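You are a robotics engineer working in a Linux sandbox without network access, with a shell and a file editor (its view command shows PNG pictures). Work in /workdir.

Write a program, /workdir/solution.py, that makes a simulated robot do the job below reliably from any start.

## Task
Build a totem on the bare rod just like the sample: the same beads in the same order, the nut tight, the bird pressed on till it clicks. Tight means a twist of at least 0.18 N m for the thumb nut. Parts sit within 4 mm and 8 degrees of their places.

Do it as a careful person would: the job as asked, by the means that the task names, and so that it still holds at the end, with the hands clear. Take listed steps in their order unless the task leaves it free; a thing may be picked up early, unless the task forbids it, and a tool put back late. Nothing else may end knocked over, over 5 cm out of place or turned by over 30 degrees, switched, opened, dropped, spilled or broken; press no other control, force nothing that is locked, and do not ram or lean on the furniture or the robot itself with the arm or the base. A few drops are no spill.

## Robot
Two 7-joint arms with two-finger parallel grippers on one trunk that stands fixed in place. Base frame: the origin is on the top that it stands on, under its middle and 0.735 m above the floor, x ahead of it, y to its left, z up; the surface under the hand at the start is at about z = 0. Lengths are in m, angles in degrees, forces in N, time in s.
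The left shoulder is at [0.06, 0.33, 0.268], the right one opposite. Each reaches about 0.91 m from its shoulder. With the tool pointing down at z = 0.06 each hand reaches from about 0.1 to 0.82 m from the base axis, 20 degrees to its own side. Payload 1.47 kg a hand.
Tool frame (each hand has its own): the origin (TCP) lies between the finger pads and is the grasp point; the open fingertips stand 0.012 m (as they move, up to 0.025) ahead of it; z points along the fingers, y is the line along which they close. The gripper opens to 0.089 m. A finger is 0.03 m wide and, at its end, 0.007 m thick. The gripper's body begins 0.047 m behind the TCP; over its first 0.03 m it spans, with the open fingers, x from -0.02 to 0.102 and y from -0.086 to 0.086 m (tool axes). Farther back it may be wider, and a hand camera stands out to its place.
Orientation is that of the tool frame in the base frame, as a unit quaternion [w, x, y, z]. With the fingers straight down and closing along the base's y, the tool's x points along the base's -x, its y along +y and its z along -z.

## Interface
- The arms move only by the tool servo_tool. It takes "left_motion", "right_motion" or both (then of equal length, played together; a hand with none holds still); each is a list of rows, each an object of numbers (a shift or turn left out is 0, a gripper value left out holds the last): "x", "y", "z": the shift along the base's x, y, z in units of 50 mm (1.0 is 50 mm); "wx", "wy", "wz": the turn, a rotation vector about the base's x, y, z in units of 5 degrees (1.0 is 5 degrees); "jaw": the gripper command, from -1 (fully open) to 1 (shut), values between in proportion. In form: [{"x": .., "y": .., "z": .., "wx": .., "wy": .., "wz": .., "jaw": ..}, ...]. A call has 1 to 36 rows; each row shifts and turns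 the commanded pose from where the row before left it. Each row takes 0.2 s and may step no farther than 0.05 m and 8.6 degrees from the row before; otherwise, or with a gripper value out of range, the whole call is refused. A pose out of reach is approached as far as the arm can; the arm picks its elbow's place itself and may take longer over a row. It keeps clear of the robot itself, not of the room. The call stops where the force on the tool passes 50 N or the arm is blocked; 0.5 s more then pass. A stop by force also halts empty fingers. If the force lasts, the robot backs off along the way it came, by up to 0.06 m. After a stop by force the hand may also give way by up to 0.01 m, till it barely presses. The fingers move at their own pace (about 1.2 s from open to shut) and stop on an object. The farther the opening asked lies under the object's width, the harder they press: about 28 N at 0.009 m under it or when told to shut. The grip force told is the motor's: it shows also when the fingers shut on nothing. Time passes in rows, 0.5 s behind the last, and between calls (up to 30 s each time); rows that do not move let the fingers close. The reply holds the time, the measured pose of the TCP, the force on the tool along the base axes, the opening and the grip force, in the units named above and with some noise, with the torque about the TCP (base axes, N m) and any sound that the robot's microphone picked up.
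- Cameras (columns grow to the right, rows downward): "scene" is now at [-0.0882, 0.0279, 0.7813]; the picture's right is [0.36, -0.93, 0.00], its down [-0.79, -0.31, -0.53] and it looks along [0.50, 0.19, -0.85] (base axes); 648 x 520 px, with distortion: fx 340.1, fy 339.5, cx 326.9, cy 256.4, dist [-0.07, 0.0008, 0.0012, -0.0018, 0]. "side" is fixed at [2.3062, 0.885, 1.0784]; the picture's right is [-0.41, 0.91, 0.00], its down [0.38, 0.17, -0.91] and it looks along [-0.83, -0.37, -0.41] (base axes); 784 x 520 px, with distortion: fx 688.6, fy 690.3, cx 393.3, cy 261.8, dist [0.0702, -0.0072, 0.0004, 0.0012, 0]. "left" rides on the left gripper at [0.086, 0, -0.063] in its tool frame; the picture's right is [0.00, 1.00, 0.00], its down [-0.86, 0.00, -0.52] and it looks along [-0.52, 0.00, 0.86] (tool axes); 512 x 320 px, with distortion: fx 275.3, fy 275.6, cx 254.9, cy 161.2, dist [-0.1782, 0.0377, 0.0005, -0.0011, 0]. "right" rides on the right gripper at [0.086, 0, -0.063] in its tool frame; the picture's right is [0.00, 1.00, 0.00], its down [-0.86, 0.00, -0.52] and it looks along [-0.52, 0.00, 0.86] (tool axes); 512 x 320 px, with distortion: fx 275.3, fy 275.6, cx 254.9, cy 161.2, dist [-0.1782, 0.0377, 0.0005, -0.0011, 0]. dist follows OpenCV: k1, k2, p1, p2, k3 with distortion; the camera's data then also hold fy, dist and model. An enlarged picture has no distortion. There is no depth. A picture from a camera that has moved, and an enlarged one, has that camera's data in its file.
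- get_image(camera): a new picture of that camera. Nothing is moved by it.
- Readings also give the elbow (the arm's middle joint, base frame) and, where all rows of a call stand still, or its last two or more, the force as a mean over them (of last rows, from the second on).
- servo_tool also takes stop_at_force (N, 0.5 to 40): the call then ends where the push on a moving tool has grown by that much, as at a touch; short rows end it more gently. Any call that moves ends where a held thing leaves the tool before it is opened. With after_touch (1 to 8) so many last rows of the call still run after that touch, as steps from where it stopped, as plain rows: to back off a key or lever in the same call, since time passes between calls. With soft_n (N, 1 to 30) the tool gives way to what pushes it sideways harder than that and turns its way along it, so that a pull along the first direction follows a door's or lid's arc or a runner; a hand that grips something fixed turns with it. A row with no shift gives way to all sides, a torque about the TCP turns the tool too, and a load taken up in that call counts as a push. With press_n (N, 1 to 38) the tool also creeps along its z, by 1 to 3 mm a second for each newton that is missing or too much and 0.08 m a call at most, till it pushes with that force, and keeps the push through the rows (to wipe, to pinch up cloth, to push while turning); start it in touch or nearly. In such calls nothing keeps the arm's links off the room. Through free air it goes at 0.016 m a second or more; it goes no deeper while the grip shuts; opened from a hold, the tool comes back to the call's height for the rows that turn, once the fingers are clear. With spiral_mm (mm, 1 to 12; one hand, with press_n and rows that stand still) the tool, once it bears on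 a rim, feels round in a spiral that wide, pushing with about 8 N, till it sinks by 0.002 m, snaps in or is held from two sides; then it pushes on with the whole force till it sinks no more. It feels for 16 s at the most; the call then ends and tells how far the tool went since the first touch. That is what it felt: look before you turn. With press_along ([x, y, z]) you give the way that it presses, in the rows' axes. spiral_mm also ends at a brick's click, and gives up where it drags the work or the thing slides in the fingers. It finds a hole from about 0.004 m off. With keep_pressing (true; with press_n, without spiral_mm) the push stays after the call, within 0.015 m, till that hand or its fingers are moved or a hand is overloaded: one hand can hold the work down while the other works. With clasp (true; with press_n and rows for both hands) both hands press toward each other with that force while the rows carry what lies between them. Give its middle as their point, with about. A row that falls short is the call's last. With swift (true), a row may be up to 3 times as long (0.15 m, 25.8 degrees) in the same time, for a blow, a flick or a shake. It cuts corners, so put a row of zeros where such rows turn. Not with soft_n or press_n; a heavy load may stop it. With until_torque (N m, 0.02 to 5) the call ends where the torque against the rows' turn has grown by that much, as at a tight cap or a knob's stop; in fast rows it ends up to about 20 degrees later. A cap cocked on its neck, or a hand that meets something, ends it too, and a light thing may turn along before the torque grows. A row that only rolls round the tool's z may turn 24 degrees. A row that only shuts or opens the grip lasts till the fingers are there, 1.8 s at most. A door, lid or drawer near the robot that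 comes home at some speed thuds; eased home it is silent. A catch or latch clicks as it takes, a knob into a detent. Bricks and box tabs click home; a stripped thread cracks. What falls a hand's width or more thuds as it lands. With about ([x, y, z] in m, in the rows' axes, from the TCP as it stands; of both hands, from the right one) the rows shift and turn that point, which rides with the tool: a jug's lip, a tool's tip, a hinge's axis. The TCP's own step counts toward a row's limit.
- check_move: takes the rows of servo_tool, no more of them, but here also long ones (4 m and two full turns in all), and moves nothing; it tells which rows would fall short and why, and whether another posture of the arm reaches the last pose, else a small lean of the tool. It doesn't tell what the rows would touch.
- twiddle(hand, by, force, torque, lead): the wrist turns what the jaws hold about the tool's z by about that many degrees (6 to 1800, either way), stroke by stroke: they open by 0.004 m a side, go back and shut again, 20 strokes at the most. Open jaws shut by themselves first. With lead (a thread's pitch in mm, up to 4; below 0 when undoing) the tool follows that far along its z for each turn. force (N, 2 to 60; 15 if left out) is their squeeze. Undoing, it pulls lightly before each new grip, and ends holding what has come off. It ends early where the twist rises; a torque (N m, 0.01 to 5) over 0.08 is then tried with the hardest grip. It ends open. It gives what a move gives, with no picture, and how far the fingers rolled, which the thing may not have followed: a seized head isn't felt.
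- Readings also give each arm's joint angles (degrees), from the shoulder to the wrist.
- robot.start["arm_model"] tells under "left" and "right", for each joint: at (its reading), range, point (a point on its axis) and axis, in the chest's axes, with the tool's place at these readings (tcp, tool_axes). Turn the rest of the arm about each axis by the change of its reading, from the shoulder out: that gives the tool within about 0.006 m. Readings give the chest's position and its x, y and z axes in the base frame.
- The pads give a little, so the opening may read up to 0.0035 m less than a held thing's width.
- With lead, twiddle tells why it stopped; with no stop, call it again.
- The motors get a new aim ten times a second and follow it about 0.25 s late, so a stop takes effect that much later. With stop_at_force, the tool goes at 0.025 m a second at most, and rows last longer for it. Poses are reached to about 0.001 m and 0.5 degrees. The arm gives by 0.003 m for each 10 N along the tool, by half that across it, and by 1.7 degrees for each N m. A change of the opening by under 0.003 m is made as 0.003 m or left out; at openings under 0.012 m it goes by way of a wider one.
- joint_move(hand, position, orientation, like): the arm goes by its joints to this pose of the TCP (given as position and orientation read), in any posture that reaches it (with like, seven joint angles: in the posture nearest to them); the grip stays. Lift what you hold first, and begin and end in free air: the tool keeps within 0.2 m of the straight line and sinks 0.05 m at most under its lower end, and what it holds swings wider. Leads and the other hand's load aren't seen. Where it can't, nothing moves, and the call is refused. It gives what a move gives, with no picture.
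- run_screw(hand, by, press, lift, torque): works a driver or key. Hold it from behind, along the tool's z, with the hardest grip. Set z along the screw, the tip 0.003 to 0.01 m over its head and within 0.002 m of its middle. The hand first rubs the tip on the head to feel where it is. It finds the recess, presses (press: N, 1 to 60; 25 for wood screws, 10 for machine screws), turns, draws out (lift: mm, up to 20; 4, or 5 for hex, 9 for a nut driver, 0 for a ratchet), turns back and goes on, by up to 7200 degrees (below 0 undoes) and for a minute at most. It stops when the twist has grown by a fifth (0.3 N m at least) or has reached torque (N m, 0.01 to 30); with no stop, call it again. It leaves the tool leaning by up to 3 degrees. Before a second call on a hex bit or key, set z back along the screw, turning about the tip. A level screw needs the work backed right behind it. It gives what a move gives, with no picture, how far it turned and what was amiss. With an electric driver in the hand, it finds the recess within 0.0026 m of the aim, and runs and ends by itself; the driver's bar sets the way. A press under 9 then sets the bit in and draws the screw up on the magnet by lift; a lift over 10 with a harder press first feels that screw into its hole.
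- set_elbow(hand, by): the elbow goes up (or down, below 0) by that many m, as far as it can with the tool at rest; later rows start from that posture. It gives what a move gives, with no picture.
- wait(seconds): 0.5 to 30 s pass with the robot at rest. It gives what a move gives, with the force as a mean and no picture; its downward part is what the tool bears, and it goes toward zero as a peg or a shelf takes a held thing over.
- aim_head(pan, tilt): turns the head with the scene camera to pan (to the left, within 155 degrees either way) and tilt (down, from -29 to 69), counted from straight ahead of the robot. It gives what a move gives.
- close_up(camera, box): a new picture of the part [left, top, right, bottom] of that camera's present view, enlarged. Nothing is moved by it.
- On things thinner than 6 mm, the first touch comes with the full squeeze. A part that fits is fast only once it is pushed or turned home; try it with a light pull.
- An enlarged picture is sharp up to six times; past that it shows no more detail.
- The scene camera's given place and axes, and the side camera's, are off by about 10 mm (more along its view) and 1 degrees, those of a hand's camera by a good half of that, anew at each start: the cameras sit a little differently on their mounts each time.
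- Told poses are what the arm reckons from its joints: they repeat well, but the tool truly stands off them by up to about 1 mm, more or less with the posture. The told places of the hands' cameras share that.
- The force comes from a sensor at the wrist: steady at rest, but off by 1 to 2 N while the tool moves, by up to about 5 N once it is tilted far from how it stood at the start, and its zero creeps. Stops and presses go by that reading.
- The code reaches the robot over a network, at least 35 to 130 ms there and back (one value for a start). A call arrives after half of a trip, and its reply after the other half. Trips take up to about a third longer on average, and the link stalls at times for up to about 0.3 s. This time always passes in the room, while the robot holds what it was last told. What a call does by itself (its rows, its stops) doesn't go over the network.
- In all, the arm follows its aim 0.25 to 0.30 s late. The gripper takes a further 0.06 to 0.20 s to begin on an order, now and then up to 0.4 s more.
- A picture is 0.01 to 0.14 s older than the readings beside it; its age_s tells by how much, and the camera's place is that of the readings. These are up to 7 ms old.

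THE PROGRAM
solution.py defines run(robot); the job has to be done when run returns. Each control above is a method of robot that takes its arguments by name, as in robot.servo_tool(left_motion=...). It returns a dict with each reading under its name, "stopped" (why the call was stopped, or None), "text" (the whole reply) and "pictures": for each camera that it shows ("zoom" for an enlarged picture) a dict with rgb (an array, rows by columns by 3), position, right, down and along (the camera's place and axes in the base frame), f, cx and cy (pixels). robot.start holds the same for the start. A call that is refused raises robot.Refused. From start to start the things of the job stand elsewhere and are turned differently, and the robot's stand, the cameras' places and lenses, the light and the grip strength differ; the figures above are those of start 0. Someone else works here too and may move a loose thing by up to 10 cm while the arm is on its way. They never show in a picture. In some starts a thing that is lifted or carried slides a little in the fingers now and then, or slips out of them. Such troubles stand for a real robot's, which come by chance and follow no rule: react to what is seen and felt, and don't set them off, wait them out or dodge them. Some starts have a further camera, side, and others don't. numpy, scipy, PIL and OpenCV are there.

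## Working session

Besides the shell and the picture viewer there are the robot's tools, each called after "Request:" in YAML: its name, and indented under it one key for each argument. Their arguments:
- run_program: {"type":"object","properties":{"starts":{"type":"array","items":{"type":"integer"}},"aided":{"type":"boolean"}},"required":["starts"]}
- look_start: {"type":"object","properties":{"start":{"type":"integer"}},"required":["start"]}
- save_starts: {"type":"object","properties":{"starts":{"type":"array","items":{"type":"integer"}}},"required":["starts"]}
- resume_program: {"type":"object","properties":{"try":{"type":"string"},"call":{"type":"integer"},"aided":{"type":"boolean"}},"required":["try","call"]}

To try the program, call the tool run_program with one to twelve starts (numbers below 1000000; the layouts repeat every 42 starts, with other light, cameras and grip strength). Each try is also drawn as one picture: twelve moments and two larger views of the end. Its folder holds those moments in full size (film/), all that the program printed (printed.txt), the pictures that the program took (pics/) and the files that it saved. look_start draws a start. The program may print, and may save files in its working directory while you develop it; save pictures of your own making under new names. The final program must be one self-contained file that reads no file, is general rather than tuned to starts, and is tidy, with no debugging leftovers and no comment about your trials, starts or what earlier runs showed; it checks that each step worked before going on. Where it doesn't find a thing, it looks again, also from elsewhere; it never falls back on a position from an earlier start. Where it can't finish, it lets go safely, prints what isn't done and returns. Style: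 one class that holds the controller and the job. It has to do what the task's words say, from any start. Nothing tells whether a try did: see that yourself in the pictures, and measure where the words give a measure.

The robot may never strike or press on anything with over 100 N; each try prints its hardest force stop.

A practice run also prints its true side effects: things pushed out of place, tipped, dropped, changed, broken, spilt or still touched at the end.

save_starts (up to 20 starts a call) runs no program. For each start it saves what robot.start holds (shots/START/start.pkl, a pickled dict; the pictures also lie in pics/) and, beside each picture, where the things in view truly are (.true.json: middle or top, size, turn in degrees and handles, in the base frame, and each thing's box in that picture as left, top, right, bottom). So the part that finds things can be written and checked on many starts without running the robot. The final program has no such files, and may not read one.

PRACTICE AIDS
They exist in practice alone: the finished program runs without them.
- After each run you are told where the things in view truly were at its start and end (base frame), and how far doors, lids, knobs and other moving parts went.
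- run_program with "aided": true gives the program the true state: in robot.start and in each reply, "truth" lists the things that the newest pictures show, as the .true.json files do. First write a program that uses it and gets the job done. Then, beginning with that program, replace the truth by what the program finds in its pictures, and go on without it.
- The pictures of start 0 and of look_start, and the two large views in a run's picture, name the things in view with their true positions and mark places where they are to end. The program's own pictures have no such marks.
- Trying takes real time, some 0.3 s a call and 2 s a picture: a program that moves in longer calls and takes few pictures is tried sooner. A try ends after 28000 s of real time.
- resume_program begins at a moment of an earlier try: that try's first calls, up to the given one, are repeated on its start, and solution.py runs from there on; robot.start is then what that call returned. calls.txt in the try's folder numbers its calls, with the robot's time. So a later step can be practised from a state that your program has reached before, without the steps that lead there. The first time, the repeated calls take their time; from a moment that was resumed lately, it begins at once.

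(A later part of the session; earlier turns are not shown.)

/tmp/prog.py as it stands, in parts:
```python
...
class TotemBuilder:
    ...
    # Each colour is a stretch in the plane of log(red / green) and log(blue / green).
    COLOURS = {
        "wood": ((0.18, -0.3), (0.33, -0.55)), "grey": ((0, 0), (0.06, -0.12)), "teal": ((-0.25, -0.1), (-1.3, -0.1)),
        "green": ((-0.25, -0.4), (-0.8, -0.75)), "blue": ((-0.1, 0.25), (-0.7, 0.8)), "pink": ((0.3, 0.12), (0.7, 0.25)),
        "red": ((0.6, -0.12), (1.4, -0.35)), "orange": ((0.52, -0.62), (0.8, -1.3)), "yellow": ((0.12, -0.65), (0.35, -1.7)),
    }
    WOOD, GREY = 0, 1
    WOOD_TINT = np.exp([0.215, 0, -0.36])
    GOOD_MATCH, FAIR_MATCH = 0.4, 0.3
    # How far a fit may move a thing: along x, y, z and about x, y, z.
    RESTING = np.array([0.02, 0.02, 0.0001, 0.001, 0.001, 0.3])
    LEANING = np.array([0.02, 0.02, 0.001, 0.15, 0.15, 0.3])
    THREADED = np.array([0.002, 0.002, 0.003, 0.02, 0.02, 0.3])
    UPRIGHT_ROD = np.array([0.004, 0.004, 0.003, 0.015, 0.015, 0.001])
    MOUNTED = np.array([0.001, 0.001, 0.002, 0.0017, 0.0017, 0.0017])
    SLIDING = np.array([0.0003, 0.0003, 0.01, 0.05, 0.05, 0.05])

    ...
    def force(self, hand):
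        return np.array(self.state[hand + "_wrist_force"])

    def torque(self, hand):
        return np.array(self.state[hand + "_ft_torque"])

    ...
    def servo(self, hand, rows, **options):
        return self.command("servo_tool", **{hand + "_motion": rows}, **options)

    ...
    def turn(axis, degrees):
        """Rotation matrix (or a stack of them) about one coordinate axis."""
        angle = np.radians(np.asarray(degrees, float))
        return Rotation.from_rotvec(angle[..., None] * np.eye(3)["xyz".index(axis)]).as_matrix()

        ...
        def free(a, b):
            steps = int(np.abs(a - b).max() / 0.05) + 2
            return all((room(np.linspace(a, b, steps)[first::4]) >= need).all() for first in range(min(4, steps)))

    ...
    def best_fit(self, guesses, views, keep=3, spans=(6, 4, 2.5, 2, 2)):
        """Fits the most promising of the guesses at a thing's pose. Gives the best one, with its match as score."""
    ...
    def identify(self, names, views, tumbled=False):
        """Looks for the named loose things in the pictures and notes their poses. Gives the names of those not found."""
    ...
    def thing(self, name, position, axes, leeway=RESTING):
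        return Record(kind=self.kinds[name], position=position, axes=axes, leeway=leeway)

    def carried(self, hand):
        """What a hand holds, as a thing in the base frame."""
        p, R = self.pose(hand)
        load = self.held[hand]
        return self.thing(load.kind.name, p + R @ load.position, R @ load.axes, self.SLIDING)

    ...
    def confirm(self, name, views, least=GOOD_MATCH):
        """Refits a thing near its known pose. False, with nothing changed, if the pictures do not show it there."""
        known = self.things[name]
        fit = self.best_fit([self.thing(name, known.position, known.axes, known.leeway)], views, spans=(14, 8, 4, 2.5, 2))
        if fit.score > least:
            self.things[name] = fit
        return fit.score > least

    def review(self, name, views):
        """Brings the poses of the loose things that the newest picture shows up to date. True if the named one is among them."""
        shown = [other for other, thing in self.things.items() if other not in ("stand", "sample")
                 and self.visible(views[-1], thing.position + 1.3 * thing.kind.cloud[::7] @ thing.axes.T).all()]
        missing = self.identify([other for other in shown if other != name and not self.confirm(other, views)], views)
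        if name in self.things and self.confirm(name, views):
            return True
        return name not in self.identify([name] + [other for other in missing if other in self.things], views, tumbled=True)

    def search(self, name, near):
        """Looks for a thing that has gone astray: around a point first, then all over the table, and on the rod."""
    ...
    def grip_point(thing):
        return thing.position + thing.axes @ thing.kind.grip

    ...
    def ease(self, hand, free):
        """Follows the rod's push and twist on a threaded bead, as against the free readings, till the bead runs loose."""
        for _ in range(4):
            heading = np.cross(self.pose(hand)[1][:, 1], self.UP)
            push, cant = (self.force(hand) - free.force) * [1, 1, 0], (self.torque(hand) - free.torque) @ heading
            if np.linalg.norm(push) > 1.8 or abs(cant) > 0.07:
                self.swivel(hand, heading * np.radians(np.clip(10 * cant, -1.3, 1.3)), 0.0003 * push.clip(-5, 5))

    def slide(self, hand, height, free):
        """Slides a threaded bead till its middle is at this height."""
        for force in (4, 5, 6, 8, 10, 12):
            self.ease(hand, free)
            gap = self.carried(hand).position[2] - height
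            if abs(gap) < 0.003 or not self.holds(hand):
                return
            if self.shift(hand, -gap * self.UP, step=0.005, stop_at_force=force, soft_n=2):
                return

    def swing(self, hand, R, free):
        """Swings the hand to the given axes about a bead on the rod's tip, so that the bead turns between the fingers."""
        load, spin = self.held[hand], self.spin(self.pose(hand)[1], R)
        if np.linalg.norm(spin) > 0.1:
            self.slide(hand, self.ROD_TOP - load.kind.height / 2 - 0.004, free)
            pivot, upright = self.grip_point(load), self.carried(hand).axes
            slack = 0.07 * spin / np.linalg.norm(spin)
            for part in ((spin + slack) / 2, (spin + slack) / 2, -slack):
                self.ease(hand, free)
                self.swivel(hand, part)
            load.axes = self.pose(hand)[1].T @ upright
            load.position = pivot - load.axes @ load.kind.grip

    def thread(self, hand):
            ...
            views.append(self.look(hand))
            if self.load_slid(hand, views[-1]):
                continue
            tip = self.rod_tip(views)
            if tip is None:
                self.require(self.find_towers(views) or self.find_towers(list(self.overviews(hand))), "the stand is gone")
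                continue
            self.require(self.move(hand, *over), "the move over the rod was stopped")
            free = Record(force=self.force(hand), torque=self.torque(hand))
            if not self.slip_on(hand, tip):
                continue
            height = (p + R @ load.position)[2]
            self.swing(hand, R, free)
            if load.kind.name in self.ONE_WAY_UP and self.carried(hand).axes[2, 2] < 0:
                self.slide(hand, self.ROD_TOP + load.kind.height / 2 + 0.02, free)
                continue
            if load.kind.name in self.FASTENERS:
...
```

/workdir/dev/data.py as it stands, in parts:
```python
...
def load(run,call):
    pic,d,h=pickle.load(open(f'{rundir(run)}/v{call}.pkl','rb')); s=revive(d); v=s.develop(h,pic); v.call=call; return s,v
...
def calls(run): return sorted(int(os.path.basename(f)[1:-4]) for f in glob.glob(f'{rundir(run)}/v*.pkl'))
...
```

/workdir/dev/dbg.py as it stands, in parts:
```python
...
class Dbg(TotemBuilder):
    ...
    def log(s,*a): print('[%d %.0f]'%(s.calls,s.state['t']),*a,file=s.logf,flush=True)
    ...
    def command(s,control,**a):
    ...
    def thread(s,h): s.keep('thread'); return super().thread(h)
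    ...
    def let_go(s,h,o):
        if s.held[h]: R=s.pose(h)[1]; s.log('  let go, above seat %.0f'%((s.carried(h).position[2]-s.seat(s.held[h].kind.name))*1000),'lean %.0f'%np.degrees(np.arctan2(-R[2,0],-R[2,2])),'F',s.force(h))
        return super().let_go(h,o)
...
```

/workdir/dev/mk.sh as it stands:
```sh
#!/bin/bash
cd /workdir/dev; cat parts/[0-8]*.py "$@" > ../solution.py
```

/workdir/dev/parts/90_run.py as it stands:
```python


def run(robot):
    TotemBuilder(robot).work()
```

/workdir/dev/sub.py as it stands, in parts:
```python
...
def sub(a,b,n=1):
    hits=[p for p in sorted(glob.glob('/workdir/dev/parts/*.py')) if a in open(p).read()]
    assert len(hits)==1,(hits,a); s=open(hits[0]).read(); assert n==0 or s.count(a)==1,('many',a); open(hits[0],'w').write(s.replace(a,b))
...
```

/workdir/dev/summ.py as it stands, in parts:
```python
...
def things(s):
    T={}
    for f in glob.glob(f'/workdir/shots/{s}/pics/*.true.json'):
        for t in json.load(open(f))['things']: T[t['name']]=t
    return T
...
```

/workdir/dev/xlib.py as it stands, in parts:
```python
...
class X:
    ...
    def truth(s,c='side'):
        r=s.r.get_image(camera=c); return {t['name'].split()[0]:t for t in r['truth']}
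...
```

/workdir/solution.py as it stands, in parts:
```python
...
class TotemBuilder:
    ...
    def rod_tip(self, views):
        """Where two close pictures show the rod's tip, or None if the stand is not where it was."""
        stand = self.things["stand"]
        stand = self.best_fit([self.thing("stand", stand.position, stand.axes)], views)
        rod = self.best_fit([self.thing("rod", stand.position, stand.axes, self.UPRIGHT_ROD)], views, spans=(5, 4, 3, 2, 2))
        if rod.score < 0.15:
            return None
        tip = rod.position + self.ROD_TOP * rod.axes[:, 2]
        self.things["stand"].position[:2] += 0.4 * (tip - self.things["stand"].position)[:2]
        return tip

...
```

```bash
cd /workdir/dev; ls ../runs/042_start52/*.ckpt | head -30; cat > r_x.py <<'E'
class X(Dbg):
    def slip_on(s,h,tip):
        s.log('free as taken',s.force(h),s.torque(h))
        for i in range(3): s.servo(h,[{}]*2)
        s.command('wait',seconds=1)
        return super().slip_on(h,tip)
    def swivel(s,h,w,*a):
        super().swivel(h,w,*a); s.servo(h,[{}]*2)
def run(robot):
    s=X(robot,'/workdir/runs/042_start52/187_thread.ckpt'); s.verbose=True
    s.thread('left'); s.let_go('left',0.055)
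E
./mk.sh dbg.py r_x.py
```

```text
../runs/042_start52/105_thread.ckpt
../runs/042_start52/131_melon.ckpt
../runs/042_start52/143_thread.ckpt
../runs/042_start52/173_drum.ckpt
../runs/042_start52/187_thread.ckpt
../runs/042_start52/228_diamond.ckpt
../runs/042_start52/240_thread.ckpt
../runs/042_start52/252_bell.ckpt
../runs/042_start52/265_thread.ckpt
../runs/042_start52/277_berry.ckpt
../runs/042_start52/289_thread.ckpt
../runs/042_start52/301_nut.ckpt
../runs/042_start52/314_thread.ckpt
../runs/042_start52/336_tighten.ckpt
../runs/042_start52/388_bird.ckpt
../runs/042_start52/402_thread.ckpt
../runs/042_start52/432_press.ckpt
../runs/042_start52/58_ball.ckpt
../runs/042_start52/70_thread.ckpt
../runs/042_start52/91_saucer.ckpt
```

Request:
resume_program:
  try: "042_start52"
  call: 187
  aided: true

```text
start 52: the program ran to its end; ended at 332 s after 47 calls; force stops 0; side effects: none; picture: runs/043_start52/film.png
truly, at the start (base frame, m): totem stand middle [0.46, 0.172, 0.144], turned 46.0 degrees; ball bead middle [0.394, 0.042, 0.02], turned 160.0 degrees; saucer bead middle [0.501, 0.307, 0.009], turned 32.0 degrees; melon bead middle [0.582, 0.063, 0.018], turned -107.0 degrees; drum bead middle [0.284, 0.192, 0.015], turned -119.0 degrees; diamond bead middle [0.243, -0.044, 0.015], turned 110.0 degrees; bell bead middle [0.691, 0.25, 0.017], turned -106.0 degrees; berry bead middle [0.605, 0.165, 0.014], turned -25.0 degrees; bird finial middle [0.35, 0.25, 0.012], turned -137.0 degrees; sample totem middle [0.401, 0.419, 0.163], turned 66.0 degrees; barrel bead middle [0.361, -0.021, 0.023], turned 45.0 degrees; cone bead middle [0.495, -0.014, 0.016], turned 45.0 degrees
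truly, at the end (base frame, m): totem stand middle [0.46, 0.172, 0.144], turned 46.0 degrees; ball bead middle [0.461, 0.172, 0.065], turned -171.0 degrees; saucer bead middle [0.461, 0.172, 0.094], turned -45.0 degrees; melon bead middle [0.46, 0.171, 0.121], turned 2.0 degrees; drum bead middle [0.46, 0.172, 0.154], turned -5.0 degrees; diamond bead middle [0.243, -0.044, 0.015], turned 110.0 degrees; bell bead middle [0.691, 0.25, 0.017], turned -106.0 degrees; berry bead middle [0.605, 0.165, 0.014], turned -25.0 degrees; thumb nut middle [0.162, 0.148, 0.007], turned -28.0 degrees; bird finial middle [0.35, 0.25, 0.012], turned -137.0 degrees; cone bead middle [0.495, -0.014, 0.016], turned 45.0 degrees; barrel bead middle [0.361, -0.021, 0.023], turned 45.0 degrees; sample totem middle [0.401, 0.419, 0.163], turned 66.0 degrees
```

```bash
cd /workdir/dev; cut -c1-135 ../runs/043_start52/log.txt | sed 's/servo l//; s/ o 0.040.*[0-9] / /' | tail -52
```

```text
[197 286]    wait l [0.4591, 0.1736, 0.3334] F [0.3, -0.4, -0.7] T [0.05, 0.06, -0.02]  
[198 287]     [0.4602, 0.1723, 0.3236] F [0.3, -0.1, -0.6] T [0.01, 0.07, -0.02]  
[199 291]     [0.4598, 0.1722, 0.3097] F [0.4, -0.3, -0.7] T [0.03, 0.07, -0.03]  
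[200 292]     [0.4603, 0.1729, 0.2848] F [0.3, -0.2, -0.5] T [0.04, 0.06, -0.02]  
[201 294]     [0.4656, 0.1631, 0.282] F [4.3, -3.0, -2.4] T [-0.1, -0.12, 0.0]  
[201 294]   swivel 34 [ 4.3 -3.  -2.4] [-0.1  -0.12  0.  ]
[202 295]     [0.4656, 0.1631, 0.2821] F [4.1, -3.1, -2.4] T [-0.11, -0.12, 0.0]  
[203 296]     [0.4654, 0.163, 0.2821] F [0.2, -0.7, -0.3] T [-0.05, -0.01, -0.01]  
[203 296]   swivel 1 [ 0.2 -0.7 -0.3] [-0.05 -0.01 -0.01]
[204 297]     [0.4654, 0.163, 0.282] F [0.1, -0.4, -0.1] T [-0.03, -0.01, 0.0]  
[205 298]     [0.4683, 0.1575, 0.2754] F [-0.3, -2.6, -1.8] T [-0.13, -0.13, 0.02]  
[205 298]   swivel 34 [-0.3 -2.6 -1.8] [-0.13 -0.13  0.02]
[206 299]     [0.4684, 0.1575, 0.2754] F [-0.3, -3.1, -1.5] T [-0.1, -0.13, 0.0]  
[207 300]     [0.4685, 0.1575, 0.2755] F [0.7, -0.9, -0.6] T [-0.08, -0.1, -0.04]  
[207 300]   swivel 1 [ 0.7 -0.9 -0.6] [-0.08 -0.1  -0.04]
[208 301]     [0.4685, 0.1575, 0.2755] F [1.0, -0.1, -0.3] T [-0.04, -0.09, -0.02]  
[209 302]     [0.4686, 0.1575, 0.2755] F [0.8, 0.1, 0.5] T [-0.12, -0.09, -0.02]  
[209 302]   swivel 1 [0.8 0.1 0.5] [-0.12 -0.09 -0.02]
[210 303]     [0.4686, 0.1575, 0.2754] F [1.2, 0.2, 0.0] T [-0.08, -0.1, -0.04]  
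[211 304]     [0.4687, 0.1575, 0.2754] F [0.8, 0.2, 0.1] T [-0.15, -0.02, -0.04]  
[211 304]   swivel 1 [0.8 0.2 0.1] [-0.15 -0.02 -0.04]
[212 305]     [0.4687, 0.1575, 0.2753] F [0.4, -0.1, 0.0] T [-0.1, 0.0, -0.03]  
[213 306]     [0.4684, 0.1577, 0.2761] F [-0.1, -0.7, -0.6] T [0.08, -0.08, -0.03]  
[213 306]   swivel 4 [-0.1 -0.7 -0.6] [ 0.08 -0.08 -0.03]
[214 307]     [0.4684, 0.1578, 0.2761] F [0.5, -0.6, -0.6] T [0.09, -0.06, -0.02]  
[215 308]     [0.4683, 0.1578, 0.276] F [1.0, -0.7, -0.5] T [0.01, 0.08, -0.03]  
[215 308]   swivel 1 [ 1.  -0.7 -0.5] [ 0.01  0.08 -0.03]
[216 309]     [0.4683, 0.1578, 0.276] F [0.9, -0.5, -0.3] T [0.02, 0.1, -0.03]  
[217 310]     [0.4683, 0.1579, 0.2743] F [1.2, -0.9, -3.3] T [0.01, 0.01, -0.01] (left hand): FOR
[218 311]     [0.4684, 0.1579, 0.274] F [1.1, -1.0, -2.2] T [0.02, 0.01, -0.03] (left hand): FORC
[219 312]     [0.4684, 0.1578, 0.2739] F [0.5, -1.0, -0.3] T [0.05, 0.0, -0.05] (left hand): FORC
[220 312]     [0.4683, 0.1577, 0.2739] F [0.9, -0.8, 0.0] T [-0.02, 0.16, -0.04]  
[220 312]   swivel 1 [ 0.9 -0.8  0. ] [-0.02  0.16 -0.04]
[221 313]     [0.4683, 0.1577, 0.274] F [0.9, -0.5, 0.4] T [0.02, 0.15, -0.05]  
[222 314]     [0.4682, 0.1575, 0.2738] F [1.3, -0.7, -0.6] T [0.02, 0.01, -0.03] (left hand): FOR
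[223 315]     [0.4683, 0.1575, 0.2745] F [0.2, -0.3, 1.9] T [0.06, 0.0, -0.04] (left hand): FORCE
[224 316]     [0.4683, 0.1576, 0.274] F [0.5, -0.3, 2.3] T [0.03, 0.18, -0.03]  
[224 316]   swivel 1 [ 0.5 -0.3  2.3] [ 0.03  0.18 -0.03]
[225 317]     [0.4683, 0.1576, 0.2737] F [0.6, -0.1, 2.3] T [0.03, 0.19, -0.01]  
[226 318]     [0.4683, 0.1576, 0.2735] F [0.6, -0.3, 0.1] T [0.1, -0.01, -0.03]  
[226 318]   swivel 1 [ 0.6 -0.3  0.1] [ 0.1  -0.01 -0.03]
[227 319]     [0.4683, 0.1576, 0.2735] F [0.4, -0.8, -0.7] T [0.08, -0.04, -0.04]  
[228 320]     [0.4682, 0.1576, 0.2736] F [0.7, -0.7, 0.1] T [0.0, 0.19, -0.05]  
[228 320]   swivel 1 [ 0.7 -0.7  0.1] [ 0.    0.19 -0.05]
[229 321]     [0.4682, 0.1576, 0.2736] F [1.4, -0.5, 0.4] T [-0.11, 0.29, -0.02]  
[230 322]     [0.4684, 0.1574, 0.2735] F [-1.2, 1.4, 0.1] T [0.09, 0.0, 0.01]  
[230 322]   swivel 1 [-1.2  1.4  0.1] [0.09 0.   0.01]
[231 322]     [0.4684, 0.1574, 0.2734] F [-1.4, 1.4, 0.1] T [0.06, 0.0, 0.0]  
[232 328]     [0.4684, 0.1576, 0.1664] F [-1.2, 0.9, 4.0] T [0.05, 0.05, -0.02]  
[232 328]   let go, above seat 5 lean 50 F [-1.2  0.9  4. ]
[233 330]     [0.4684, 0.1576, 0.1662] F [0.1, -0.6, 0.1] T [0.07, -0.08, -0.03] o 0.0549 0.1  
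[234 332]     [0.4944, 0.102, 0.2175] F [0.3, -0.4, -0.1] T [0.07, -0.05, 0.0] o 0.0549 0.1  
```

```bash
cd /workdir/dev; cat > t.py <<'E'
from data import *
import re
for run in sorted(glob.glob('/workdir/runs/042_*')+glob.glob('/workdir/runs/037_*')):
    L=open(run+'/log.txt').read()
    m=re.search(r'\[(\d+) \d+\] approach bird',L)
    if not m: continue
    c=min(x for x in calls(run) if x>int(m.group(1))); s,v=load(run,c); k=s.things['bird']
    out=[]
    for roll in (0,163,-163):
        f=s.best_fit([s.thing('bird',k.position,k.axes@s.turn('z',roll),k.leeway)],[v],spans=(14,8,4,2.5,2)); out.append('%.2f'%f.score)
    s.identify(['bird'],[v],tumbled=True); f=s.things['bird']
    print(run[-11:],c,'survey %.2f'%k.score,out,'identify %.2f'%f.score,'same' if f.axes[:,0]@k.axes[:,0]>0 else 'FLIP',s.truth['bird']['tilt'],s.truth['bird']['centre'][2])
E
python t.py
```

```text
037_start14 299 survey 0.77 ['0.78', '0.43', '0.48'] identify 0.78 same 84 0.012
037_start44 348 survey 0.68 ['0.75', '0.38', '0.45'] identify 0.75 same 84 0.012
037_start46 320 survey 0.72 ['0.80', '0.46', '0.48'] identify 0.81 same 84 0.012
037_start48 315 survey 0.69 ['0.74', '0.42', '0.47'] identify 0.74 same 84 0.012
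/037_start5 321 survey 0.78 ['0.78', '0.42', '0.46'] identify 0.77 same 84 0.012
037_start53 346 survey 0.62 ['0.03', '0.04', '0.04'] identify 0.62 same 84 0.012
037_start54 319 survey 0.70 ['0.78', '0.44', '0.46'] identify 0.78 same 84 0.012
037_start55 353 survey 0.63 ['0.76', '0.42', '0.48'] identify 0.76 same 84 0.012
/042_start1 412 survey 0.80 ['0.80', '0.50', '0.46'] identify 0.80 same 84 0.012
042_start49 391 survey 0.77 ['0.80', '0.47', '0.47'] identify 0.80 same 84 0.012
042_start50 344 survey 0.49 ['0.78', '0.44', '0.52'] identify 0.78 same 84 0.012
042_start51 363 survey 0.71 ['0.71', '0.40', '0.41'] identify 0.72 same 84 0.012
042_start52 394 survey 0.66 ['0.71', '0.44', '0.50'] identify 0.72 same 84 0.012
042_start53 388 survey 0.62 ['0.80', '0.45', '0.48'] identify 0.80 same 84 0.012
042_start57 344 survey 0.47 ['0.47', '0.67', '0.71'] identify 0.72 FLIP 79 0.013
042_start58 362 survey 0.57 ['0.75', '0.44', '0.44'] identify 0.75 same 84 0.012
```

```bash
cd /workdir/dev; cat > t.py <<'E'
from data import *
import re,collections
sc=collections.defaultdict(list)
for run in sorted(glob.glob('/workdir/runs/042_*')+glob.glob('/workdir/runs/037_*')):
    L=open(run+'/log.txt').read()
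    for m in re.finditer(r'\[(\d+) \d+\] approach (\w+)',L):
        n=m.group(2); c=min(x for x in calls(run) if x>int(m.group(1))); s,v=load(run,c); k=s.things[n]
        f=s.best_fit([s.thing(n,k.position,k.axes,k.leeway)],[v],spans=(14,8,4,2.5,2)); sc[n].append(f.score)
        if f.score<.66:
            miss=s.identify([n],[v],tumbled=True); g=s.things[n]; t=s.truth[n]
            print(run[-11:],c,n,'confirm %.2f'%f.score,'identify',miss or '%.2f tilt %.0f err %.1f'%(g.score,np.degrees(np.arccos(g.axes[2,2].clip(-1,1))),1000*np.linalg.norm(g.position-t['centre'])),'true tilt',t['tilt'])
for n,a in sc.items(): print(n,np.percentile(a,[0,10,50,100]).round(2))
E
python t.py
```

```text
037_start48 273 nut confirm 0.65 identify 0.64 tilt 0 err 1.9 true tilt 0
037_start50 281 nut confirm 0.63 identify 0.63 tilt 0 err 1.0 true tilt 0
037_start50 290 nut confirm 0.00 identify 0.65 tilt 0 err 2.7 true tilt 0
037_start50 341 nut confirm 0.65 identify 0.66 tilt 0 err 2.1 true tilt 0
037_start52 324 nut confirm 0.65 identify 0.67 tilt 0 err 1.8 true tilt 0
037_start52 347 nut confirm 0.17 identify 0.70 tilt 0 err 0.6 true tilt 0
037_start52 369 nut confirm 0.20 identify 0.58 tilt 0 err 0.2 true tilt 0
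037_start52 376 nut confirm 0.45 identify 0.55 tilt 0 err 0.2 true tilt 0
037_start53 346 bird confirm 0.03 identify ['bird'] true tilt 84
037_start55 218 diamond confirm 0.00 identify 0.74 tilt 0 err 1.9 true tilt 0
037_start55 321 nut confirm 0.20 identify 0.78 tilt 0 err 1.1 true tilt 0
042_start50 269 nut confirm 0.66 identify ['nut'] true tilt 0
042_start53 183 drum confirm 0.57 identify 0.61 tilt 90 err 1.6 true tilt 90
042_start57 344 bird confirm 0.47 identify 0.72 tilt 83 err 2.4 true tilt 79
ball [0.77 0.81 0.85 0.87]
saucer [0.79 0.86 0.89 0.91]
melon [0.71 0.74 0.81 0.84]
drum [0.57 0.75 0.85 0.91]
diamond [0.   0.79 0.82 0.91]
bell [0.74 0.81 0.84 0.9 ]
berry [0.78 0.82 0.87 0.89]
nut [0.   0.45 0.7  0.79]
bird [0.03 0.59 0.77 0.8 ]
```

```bash
cd /workdir/dev; cat sub.py; cat > e.py <<'E'
from sub import *
sub('''    GOOD_MATCH, FAIR_MATCH = 0.4, 0.3''','''    SURE_MATCH, GOOD_MATCH, FAIR_MATCH = 0.6, 0.4, 0.3''')
sub('''        if name in self.things and self.confirm(name, views):
            return True
        return name not in self.identify([name] + [other for other in missing if other in self.things], views, tumbled=True)
''','''        if name in self.things and self.confirm(name, views, self.SURE_MATCH):
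            return True
        missing = self.identify([name] + [other for other in missing if other in self.things], views, tumbled=True)
        return name not in missing or name in self.things and self.confirm(name, views)
''')
sub('''abs(cant) > 0.07:''','''abs(cant) > free.doubt:''')
sub('''for force in (4, 5, 6, 8, 10, 12):''','''for force in (4, 5, 6, 8, 10, 12, 15, 18):''')
sub('''            pivot, upright = self.grip_point(load), self.carried(hand).axes
''','''            pivot, upright = self.grip_point(load), self.carried(hand).axes
            # The sensor's zero shifts as the hand tilts.
            free.doubt = 0.2
''')
sub('''torque=self.torque(hand))''','''torque=self.torque(hand), doubt=0.07)''')
E
python e.py; cat > t.py <<'E'
from data import *
import re
res=[]
for run in sorted(glob.glob('/workdir/runs/042_*')+glob.glob('/workdir/runs/037_*')):
    L=open(run+'/log.txt').read(); C=calls(run)
    for m in re.finditer(r'tip (\d+) ',L):
        c=int(m.group(1)); c2=C[C.index(c)+1]; _,v1=load(run,c); s,v2=load(run,c2); views=[v1,v2]
        true=np.r_[s.truth['stand']['centre'][:2],.288]; k=s.things['stand']
        st=s.best_fit([s.thing('stand',k.position,k.axes)],views)
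        r=[s.best_fit([s.thing('rod',a.position,a.axes,s.UPRIGHT_ROD)],views,spans=sp) for a,sp in ((st,(5,4,3,2,2)),(k,(5,4,3,2,2)),(k,(3,2,2)))]
        e=[1000*np.linalg.norm((x.position+.288*x.axes[:,2]-true)[:2]) for x in r]; sc=[x.score for x in r]
        res.append(e+[e[np.argmax(sc[:2])]])
        if max(e)>2.5: print(run[-11:],c,s.held[v1.hand].kind.name,np.round(e,1),np.round(sc,2),'known err %.1f'%(1000*np.linalg.norm((k.position-true)[:2])))
print(np.percentile(res,[50,90,99,100],axis=0).round(1))
E
python t.py
```

```text
import glob
def sub(a,b,n=1):
    hits=[p for p in sorted(glob.glob('/workdir/dev/parts/*.py')) if a in open(p).read()]
    assert len(hits)==1,(hits,a); s=open(hits[0]).read(); assert n==0 or s.count(a)==1,('many',a); open(hits[0],'w').write(s.replace(a,b))
def method(name,text):
    """replace a whole method (with its decorator)"""
    import re
    for p in sorted(glob.glob('/workdir/dev/parts/*.py')):
        s=open(p).read(); m=re.search(r'(    @staticmethod\n)?    def %s\(.*?\n(?=\n    (@|def |# -)|\Z)'%name,s,re.S)
        if m: open(p,'w').write(s[:m.start()]+text+s[m.end()+(0 if text else 1):]); return
    raise KeyError(name)
037_start50 96 saucer [3.7 3.8 3.7] [0.83 0.83 0.83] known err 0.6
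042_start51 138 melon [3. 3. 3.] [0.73 0.74 0.73] known err 2.2
042_start51 172 drum [2.4 2.5 2.5] [0.83 0.82 0.82] known err 2.5
042_start51 219 diamond [2.8 2.8 2.8] [0.69 0.7  0.7 ] known err 2.4
042_start51 273 berry [3.2 3.1 3.1] [0.66 0.66 0.66] known err 2.4
042_start51 297 nut [2.6 2.7 2.7] [0.72 0.73 0.74] known err 2.7
042_start57 359 bird [8.7 8.6 3.6] [0.6  0.6  0.58] known err 1.2
[[1.2 1.2 1.2 1.2]
 [2.  2.  2.  2. ]
 [3.3 3.3 3.3 3.4]
 [8.7 8.6 3.7 8.6]]
```

```bash
cd /workdir/dev; cat > e.py <<'E'
from sub import *
sub('''        stand = self.best_fit([self.thing("stand", stand.position, stand.axes)], views)
        rod = self.best_fit([self.thing("rod", stand.position, stand.axes, self.UPRIGHT_ROD)], views, spans=(5, 4, 3, 2, 2))
''','''        rod = self.best_fit([self.thing("rod", stand.position, stand.axes, self.UPRIGHT_ROD)], views, spans=(3, 2, 2))
        if rod.score < self.SURE_MATCH - 0.1:
            stand = self.best_fit([self.thing("stand", stand.position, stand.axes)], views)
            rod = self.best_fit([self.thing("rod", stand.position, stand.axes, self.UPRIGHT_ROD)], views, spans=(5, 4, 3, 2, 2))
''')
sub('SURE_MATCH - 0.1','SURE_MATCH')
sub('GOOD_MATCH, FAIR_MATCH = 0.6,','GOOD_MATCH, FAIR_MATCH = 0.55,')
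E
python e.py; ./mk.sh parts/90_run.py; python -c "import ast;ast.parse(open('../solution.py').read())"
```

```text
(no output)
```

Request:
run_program:
  starts: [60,62,63,65,67,68]

```text
start 60: the program ran to its end; ended at 735 s after 411 calls; force stops 0; side effects: none; picture: runs/044_start60/film.png
truly, at the start (base frame, m): totem stand middle [0.388, 0.073, 0.144], turned 46.0 degrees; ball bead middle [0.313, -0.219, 0.02], turned -94.0 degrees; saucer bead middle [0.444, 0.193, 0.009], turned -76.0 degrees; melon bead middle [0.543, 0.119, 0.018], turned 153.0 degrees; drum bead middle [0.239, 0.017, 0.015], turned 57.0 degrees; diamond bead middle [0.513, 0.037, 0.015], turned -59.0 degrees; bell bead middle [0.654, 0.21, 0.017], turned 99.0 degrees; berry bead middle [0.582, 0.175, 0.014], turned -134.0 degrees; thumb nut middle [0.53, -0.056, 0.007], turned 16.0 degrees; bird finial middle [0.268, 0.147, 0.012], turned -54.0 degrees; cone bead middle [0.424, -0.085, 0.016], turned 45.0 degrees; barrel bead middle [0.29, -0.092, 0.023], turned 45.0 degrees; sample totem middle [0.403, 0.355, 0.163], turned 16.0 degrees
truly, at the end (base frame, m): totem stand middle [0.389, 0.073, 0.144], turned 46.0 degrees; ball bead middle [0.389, 0.072, 0.065], turned -114.0 degrees; saucer bead middle [0.389, 0.073, 0.094], turned -47.0 degrees; melon bead middle [0.388, 0.072, 0.121], turned -158.0 degrees; drum bead middle [0.389, 0.073, 0.154], turned 67.0 degrees; diamond bead middle [0.389, 0.073, 0.184], turned -90.0 degrees; bell bead middle [0.39, 0.073, 0.216], turned 85.0 degrees; berry bead middle [0.388, 0.072, 0.246], turned -150.0 degrees; thumb nut middle [0.389, 0.073, 0.267], turned -25.0 degrees; bird finial middle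 [0.388, 0.073, 0.303], turned -41.0 degrees
The saucer: it moved, or something is in the way.
The saucer: the lift was stopped.

start 62: the program ran to its end; ended at 767 s after 391 calls; force stops 0; side effects: none; picture: runs/044_start62/film.png
truly, at the start (base frame, m): totem stand middle [0.539, 0.195, 0.144], turned 111.0 degrees; ball bead middle [0.365, -0.156, 0.02], turned 27.0 degrees; saucer bead middle [0.679, 0.276, 0.009], turned -177.0 degrees; melon bead middle [0.639, 0.366, 0.018], turned 76.0 degrees; drum bead middle [0.389, 0.233, 0.015], turned 154.0 degrees; diamond bead middle [0.428, 0.02, 0.015], turned 29.0 degrees; bell bead middle [0.744, 0.17, 0.017], turned 105.0 degrees; berry bead middle [0.454, 0.307, 0.014], turned -130.0 degrees; thumb nut middle [0.333, 0.164, 0.007], turned 66.0 degrees; bird finial middle [0.596, 0.04, 0.012], turned 59.0 degrees; sample totem middle [0.378, 0.444, 0.163], turned 82.0 degrees; cone bead middle [0.495, -0.014, 0.016], turned 45.0 degrees; barrel bead middle [0.361, -0.021, 0.023], turned 45.0 degrees
truly, at the end (base frame, m): totem stand middle [0.539, 0.195, 0.144], turned 111.0 degrees; ball bead middle [0.539, 0.194, 0.065], turned -12.0 degrees; saucer bead middle [0.538, 0.196, 0.094], turned 163.0 degrees; melon bead middle [0.538, 0.195, 0.121], turned -179.0 degrees; drum bead middle [0.539, 0.196, 0.154], turned 74.0 degrees; diamond bead middle [0.538, 0.196, 0.184], turned 12.0 degrees; bell bead middle [0.539, 0.195, 0.216], turned 41.0 degrees; berry bead middle [0.539, 0.195, 0.246], turned -146.0 degrees; thumb nut middle [0.539, 0.195, 0.267], turned 39.0 degrees; bird finial middle [0.538, 0.196, 0.303], turned -20.0 degrees; sample totem middle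 [0.378, 0.444, 0.163], turned 82.0 degrees

start 63: the program ran to its end; ended at 706 s after 387 calls; force stops 0; side effects: none; picture: runs/044_start63/film.png
truly, at the start (base frame, m): totem stand middle [0.398, 0.331, 0.144], turned -100.0 degrees; ball bead middle [0.55, 0.347, 0.02], turned -76.0 degrees; saucer bead middle [0.501, 0.489, 0.009], turned -53.0 degrees; melon bead middle [0.596, 0.454, 0.018], turned 12.0 degrees; drum bead middle [0.426, -0.003, 0.015], turned 80.0 degrees; diamond bead middle [0.249, 0.222, 0.015], turned 147.0 degrees; bell bead middle [0.601, 0.565, 0.017], turned 95.0 degrees; berry bead middle [0.377, 0.206, 0.014], turned -7.0 degrees; thumb nut middle [0.366, 0.452, 0.007], turned -4.0 degrees; bird finial middle [0.356, 0.593, 0.012], turned 21.0 degrees; barrel bead middle [0.47, 0.14, 0.023], turned 90.0 degrees; sample totem middle [0.21, 0.481, 0.163], turned 54.0 degrees; cone bead middle [0.56, 0.24, 0.016], turned 90.0 degrees
truly, at the end (base frame, m): totem stand middle [0.398, 0.331, 0.144], turned -100.0 degrees; ball bead middle [0.399, 0.33, 0.065], turned -31.0 degrees; saucer bead middle [0.398, 0.331, 0.094], turned -31.0 degrees; melon bead middle [0.399, 0.331, 0.121], turned 102.0 degrees; drum bead middle [0.398, 0.331, 0.154], turned 106.0 degrees; diamond bead middle [0.399, 0.33, 0.184], turned -119.0 degrees; bell bead middle [0.398, 0.33, 0.216], turned 110.0 degrees; berry bead middle [0.398, 0.331, 0.246], turned 28.0 degrees; thumb nut middle [0.398, 0.331, 0.267], turned -9.0 degrees; bird finial middle [0.397, 0.331, 0.303], turned 0.0 degrees; sample totem middle [0.21, 0.481, 0.163], turned 54.0 degrees

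start 65: the program ran to its end; ended at 750 s after 381 calls; force stops 0; side effects: none; picture: runs/044_start65/film.png
truly, at the start (base frame, m): totem stand middle [0.235, 0.27, 0.144], turned 41.0 degrees; saucer bead middle [0.384, 0.396, 0.009], turned 113.0 degrees; melon bead middle [0.384, 0.229, 0.018], turned 136.0 degrees; drum bead middle [0.476, 0.277, 0.015], turned 74.0 degrees; diamond bead middle [0.334, 0.068, 0.015], turned -149.0 degrees; bell bead middle [0.523, 0.549, 0.017], turned 0.0 degrees; berry bead middle [0.441, 0.545, 0.014], turned -173.0 degrees; thumb nut middle [0.43, 0.007, 0.007], turned -43.0 degrees; bird finial middle [0.521, 0.435, 0.012], turned 150.0 degrees; barrel bead middle [0.42, 0.09, 0.023], turned 90.0 degrees; sample totem middle [0.195, 0.463, 0.163], turned 108.0 degrees; cone bead middle [0.51, 0.19, 0.016], turned 90.0 degrees
truly, at the end (base frame, m): totem stand middle [0.235, 0.268, 0.144], turned 40.0 degrees; bell bead middle [0.234, 0.268, 0.216], turned -38.0 degrees; berry bead middle [0.235, 0.268, 0.246], turned 120.0 degrees; thumb nut middle [0.235, 0.268, 0.267], turned -125.0 degrees; bird finial middle [0.234, 0.269, 0.303], turned -40.0 degrees; sample totem middle [0.195, 0.463, 0.163], turned 108.0 degrees

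start 67: the program ran to its end; ended at 722 s after 368 calls; force stops 0; side effects: none; picture: runs/044_start67/film.png
truly, at the start (base frame, m): totem stand middle [0.375, 0.188, 0.144], turned -106.0 degrees; ball bead middle [0.391, -0.13, 0.02], turned 43.0 degrees; saucer bead middle [0.654, 0.276, 0.009], turned -111.0 degrees; melon bead middle [0.662, 0.159, 0.018], turned 9.0 degrees; drum bead middle [0.227, 0.127, 0.015], turned -178.0 degrees; diamond bead middle [0.422, 0.015, 0.015], turned 36.0 degrees; bell bead middle [0.536, 0.333, 0.017], turned -4.0 degrees; berry bead middle [0.509, 0.101, 0.014], turned -176.0 degrees; thumb nut middle [0.497, 0.271, 0.007], turned 117.0 degrees; bird finial middle [0.583, 0.198, 0.013], turned -58.0 degrees; sample totem middle [0.335, 0.404, 0.163], turned 42.0 degrees; cone bead middle [0.495, -0.014, 0.016], turned 45.0 degrees; barrel bead middle [0.361, -0.021, 0.023], turned 45.0 degrees
truly, at the end (base frame, m): totem stand middle [0.375, 0.188, 0.144], turned -106.0 degrees; ball bead middle [0.376, 0.188, 0.065], turned 147.0 degrees; saucer bead middle [0.375, 0.189, 0.094], turned -110.0 degrees; melon bead middle [0.375, 0.189, 0.121], turned 30.0 degrees; drum bead middle [0.375, 0.188, 0.154], turned 121.0 degrees; diamond bead middle [0.376, 0.188, 0.184], turned 54.0 degrees; bell bead middle [0.376, 0.189, 0.216], turned -11.0 degrees; berry bead middle [0.375, 0.188, 0.246], turned -167.0 degrees; thumb nut middle [0.375, 0.188, 0.267], turned 45.0 degrees; bird finial middle [0.374, 0.189, 0.303], turned -41.0 degrees; sample totem middle [0.335, 0.404, 0.163], turned 42.0 degrees

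start 68: the program ran to its end; ended at 750 s after 388 calls; force stops 0; side effects: none; picture: runs/044_start68/film.png
truly, at the start (base frame, m): totem stand middle [0.423, 0.132, 0.144], turned 40.0 degrees; ball bead middle [0.586, 0.034, 0.02], turned -97.0 degrees; saucer bead middle [0.547, 0.248, 0.009], turned 40.0 degrees; melon bead middle [0.618, 0.166, 0.018], turned -162.0 degrees; drum bead middle [0.321, 0.265, 0.015], turned 65.0 degrees; diamond bead middle [0.246, 0.119, 0.015], turned -86.0 degrees; bell bead middle [0.575, 0.357, 0.017], turned 5.0 degrees; berry bead middle [0.475, 0.31, 0.014], turned 149.0 degrees; thumb nut middle [0.719, 0.213, 0.007], turned -68.0 degrees; bird finial middle [0.376, -0.115, 0.012], turned 43.0 degrees; barrel bead middle [0.361, -0.021, 0.023], turned 45.0 degrees; sample totem middle [0.407, 0.425, 0.163], turned 58.0 degrees; cone bead middle [0.495, -0.014, 0.016], turned 45.0 degrees
truly, at the end (base frame, m): totem stand middle [0.423, 0.132, 0.144], turned 40.0 degrees; ball bead middle [0.422, 0.132, 0.065], turned -48.0 degrees; saucer bead middle [0.423, 0.133, 0.094], turned 55.0 degrees; melon bead middle [0.423, 0.133, 0.121], turned -99.0 degrees; drum bead middle [0.422, 0.133, 0.154], turned 67.0 degrees; diamond bead middle [0.424, 0.132, 0.184], turned -57.0 degrees; bell bead middle [0.424, 0.132, 0.216], turned -88.0 degrees; berry bead middle [0.424, 0.132, 0.246], turned 157.0 degrees; thumb nut middle [0.423, 0.132, 0.267], turned -61.0 degrees; bird finial middle [0.424, 0.132, 0.303], turned 162.0 degrees; sample totem middle [0.407, 0.425, 0.163], turned 58.0 degrees
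```

View /workdir/runs/044_start65/film.png

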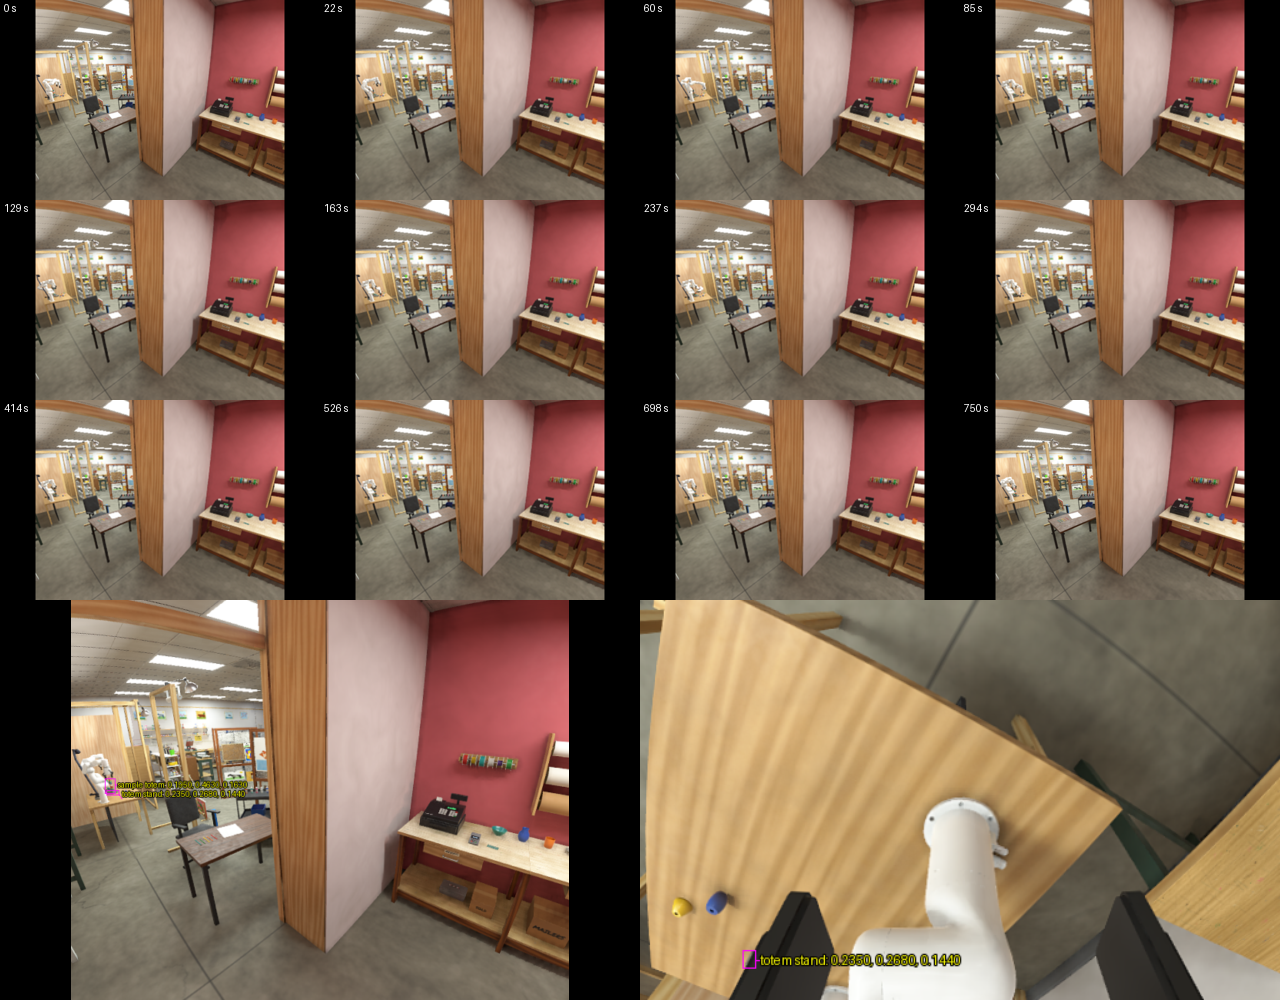

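```bash
cd /workdir; ls runs/044_start65 runs/044_start65/film; cp solution.py dev/old/final_v1.py; tail -5 runs/044_start65/calls.txt | cut -c1-300
```

```text
runs/044_start65:
calls.txt
film
film.png
pics
printed.txt
solution.py

runs/044_start65/film:
00_0s.png
01_22s.png
02_60s.png
03_85s.png
04_129s.png
05_163s.png
06_237s.png
07_294s.png
08_414s.png
09_526s.png
10_698s.png
11_750s.png
377 744.3 s servo_tool
378 745.5 s servo_tool
379 745.7 s get_image
380 747.5 s joint_move
381 749.7 s joint_move
```

```bash
cd /workdir/dev; cat > last.py <<'E'
"""montage of the last hand pictures of each try of a run"""
import sys,glob,cv2,numpy as np
ims=[]
for d in sorted(glob.glob(f'/workdir/runs/{sys.argv[1]}_*'),key=lambda d:int(d.split('start')[1])):
    f=sorted(glob.glob(d+'/pics/*.png'))
    im=cv2.imread(f[int(sys.argv[2]) if len(sys.argv)>2 else -1]); im=cv2.resize(im,(512,320)); cv2.putText(im,d.split('_')[-1],(4,20),0,.7,(0,0,255),2); ims.append(im)
while len(ims)%3: ims.append(ims[0]*0)
cv2.imwrite('/tmp/m.png',np.vstack([np.hstack(ims[i:i+3]) for i in range(0,len(ims),3)]))
E
python last.py 044; ls ../runs/044_start65/pics | tail -4
```

```text
406_left.json
406_left.png
429_left.json
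429_left.png
```

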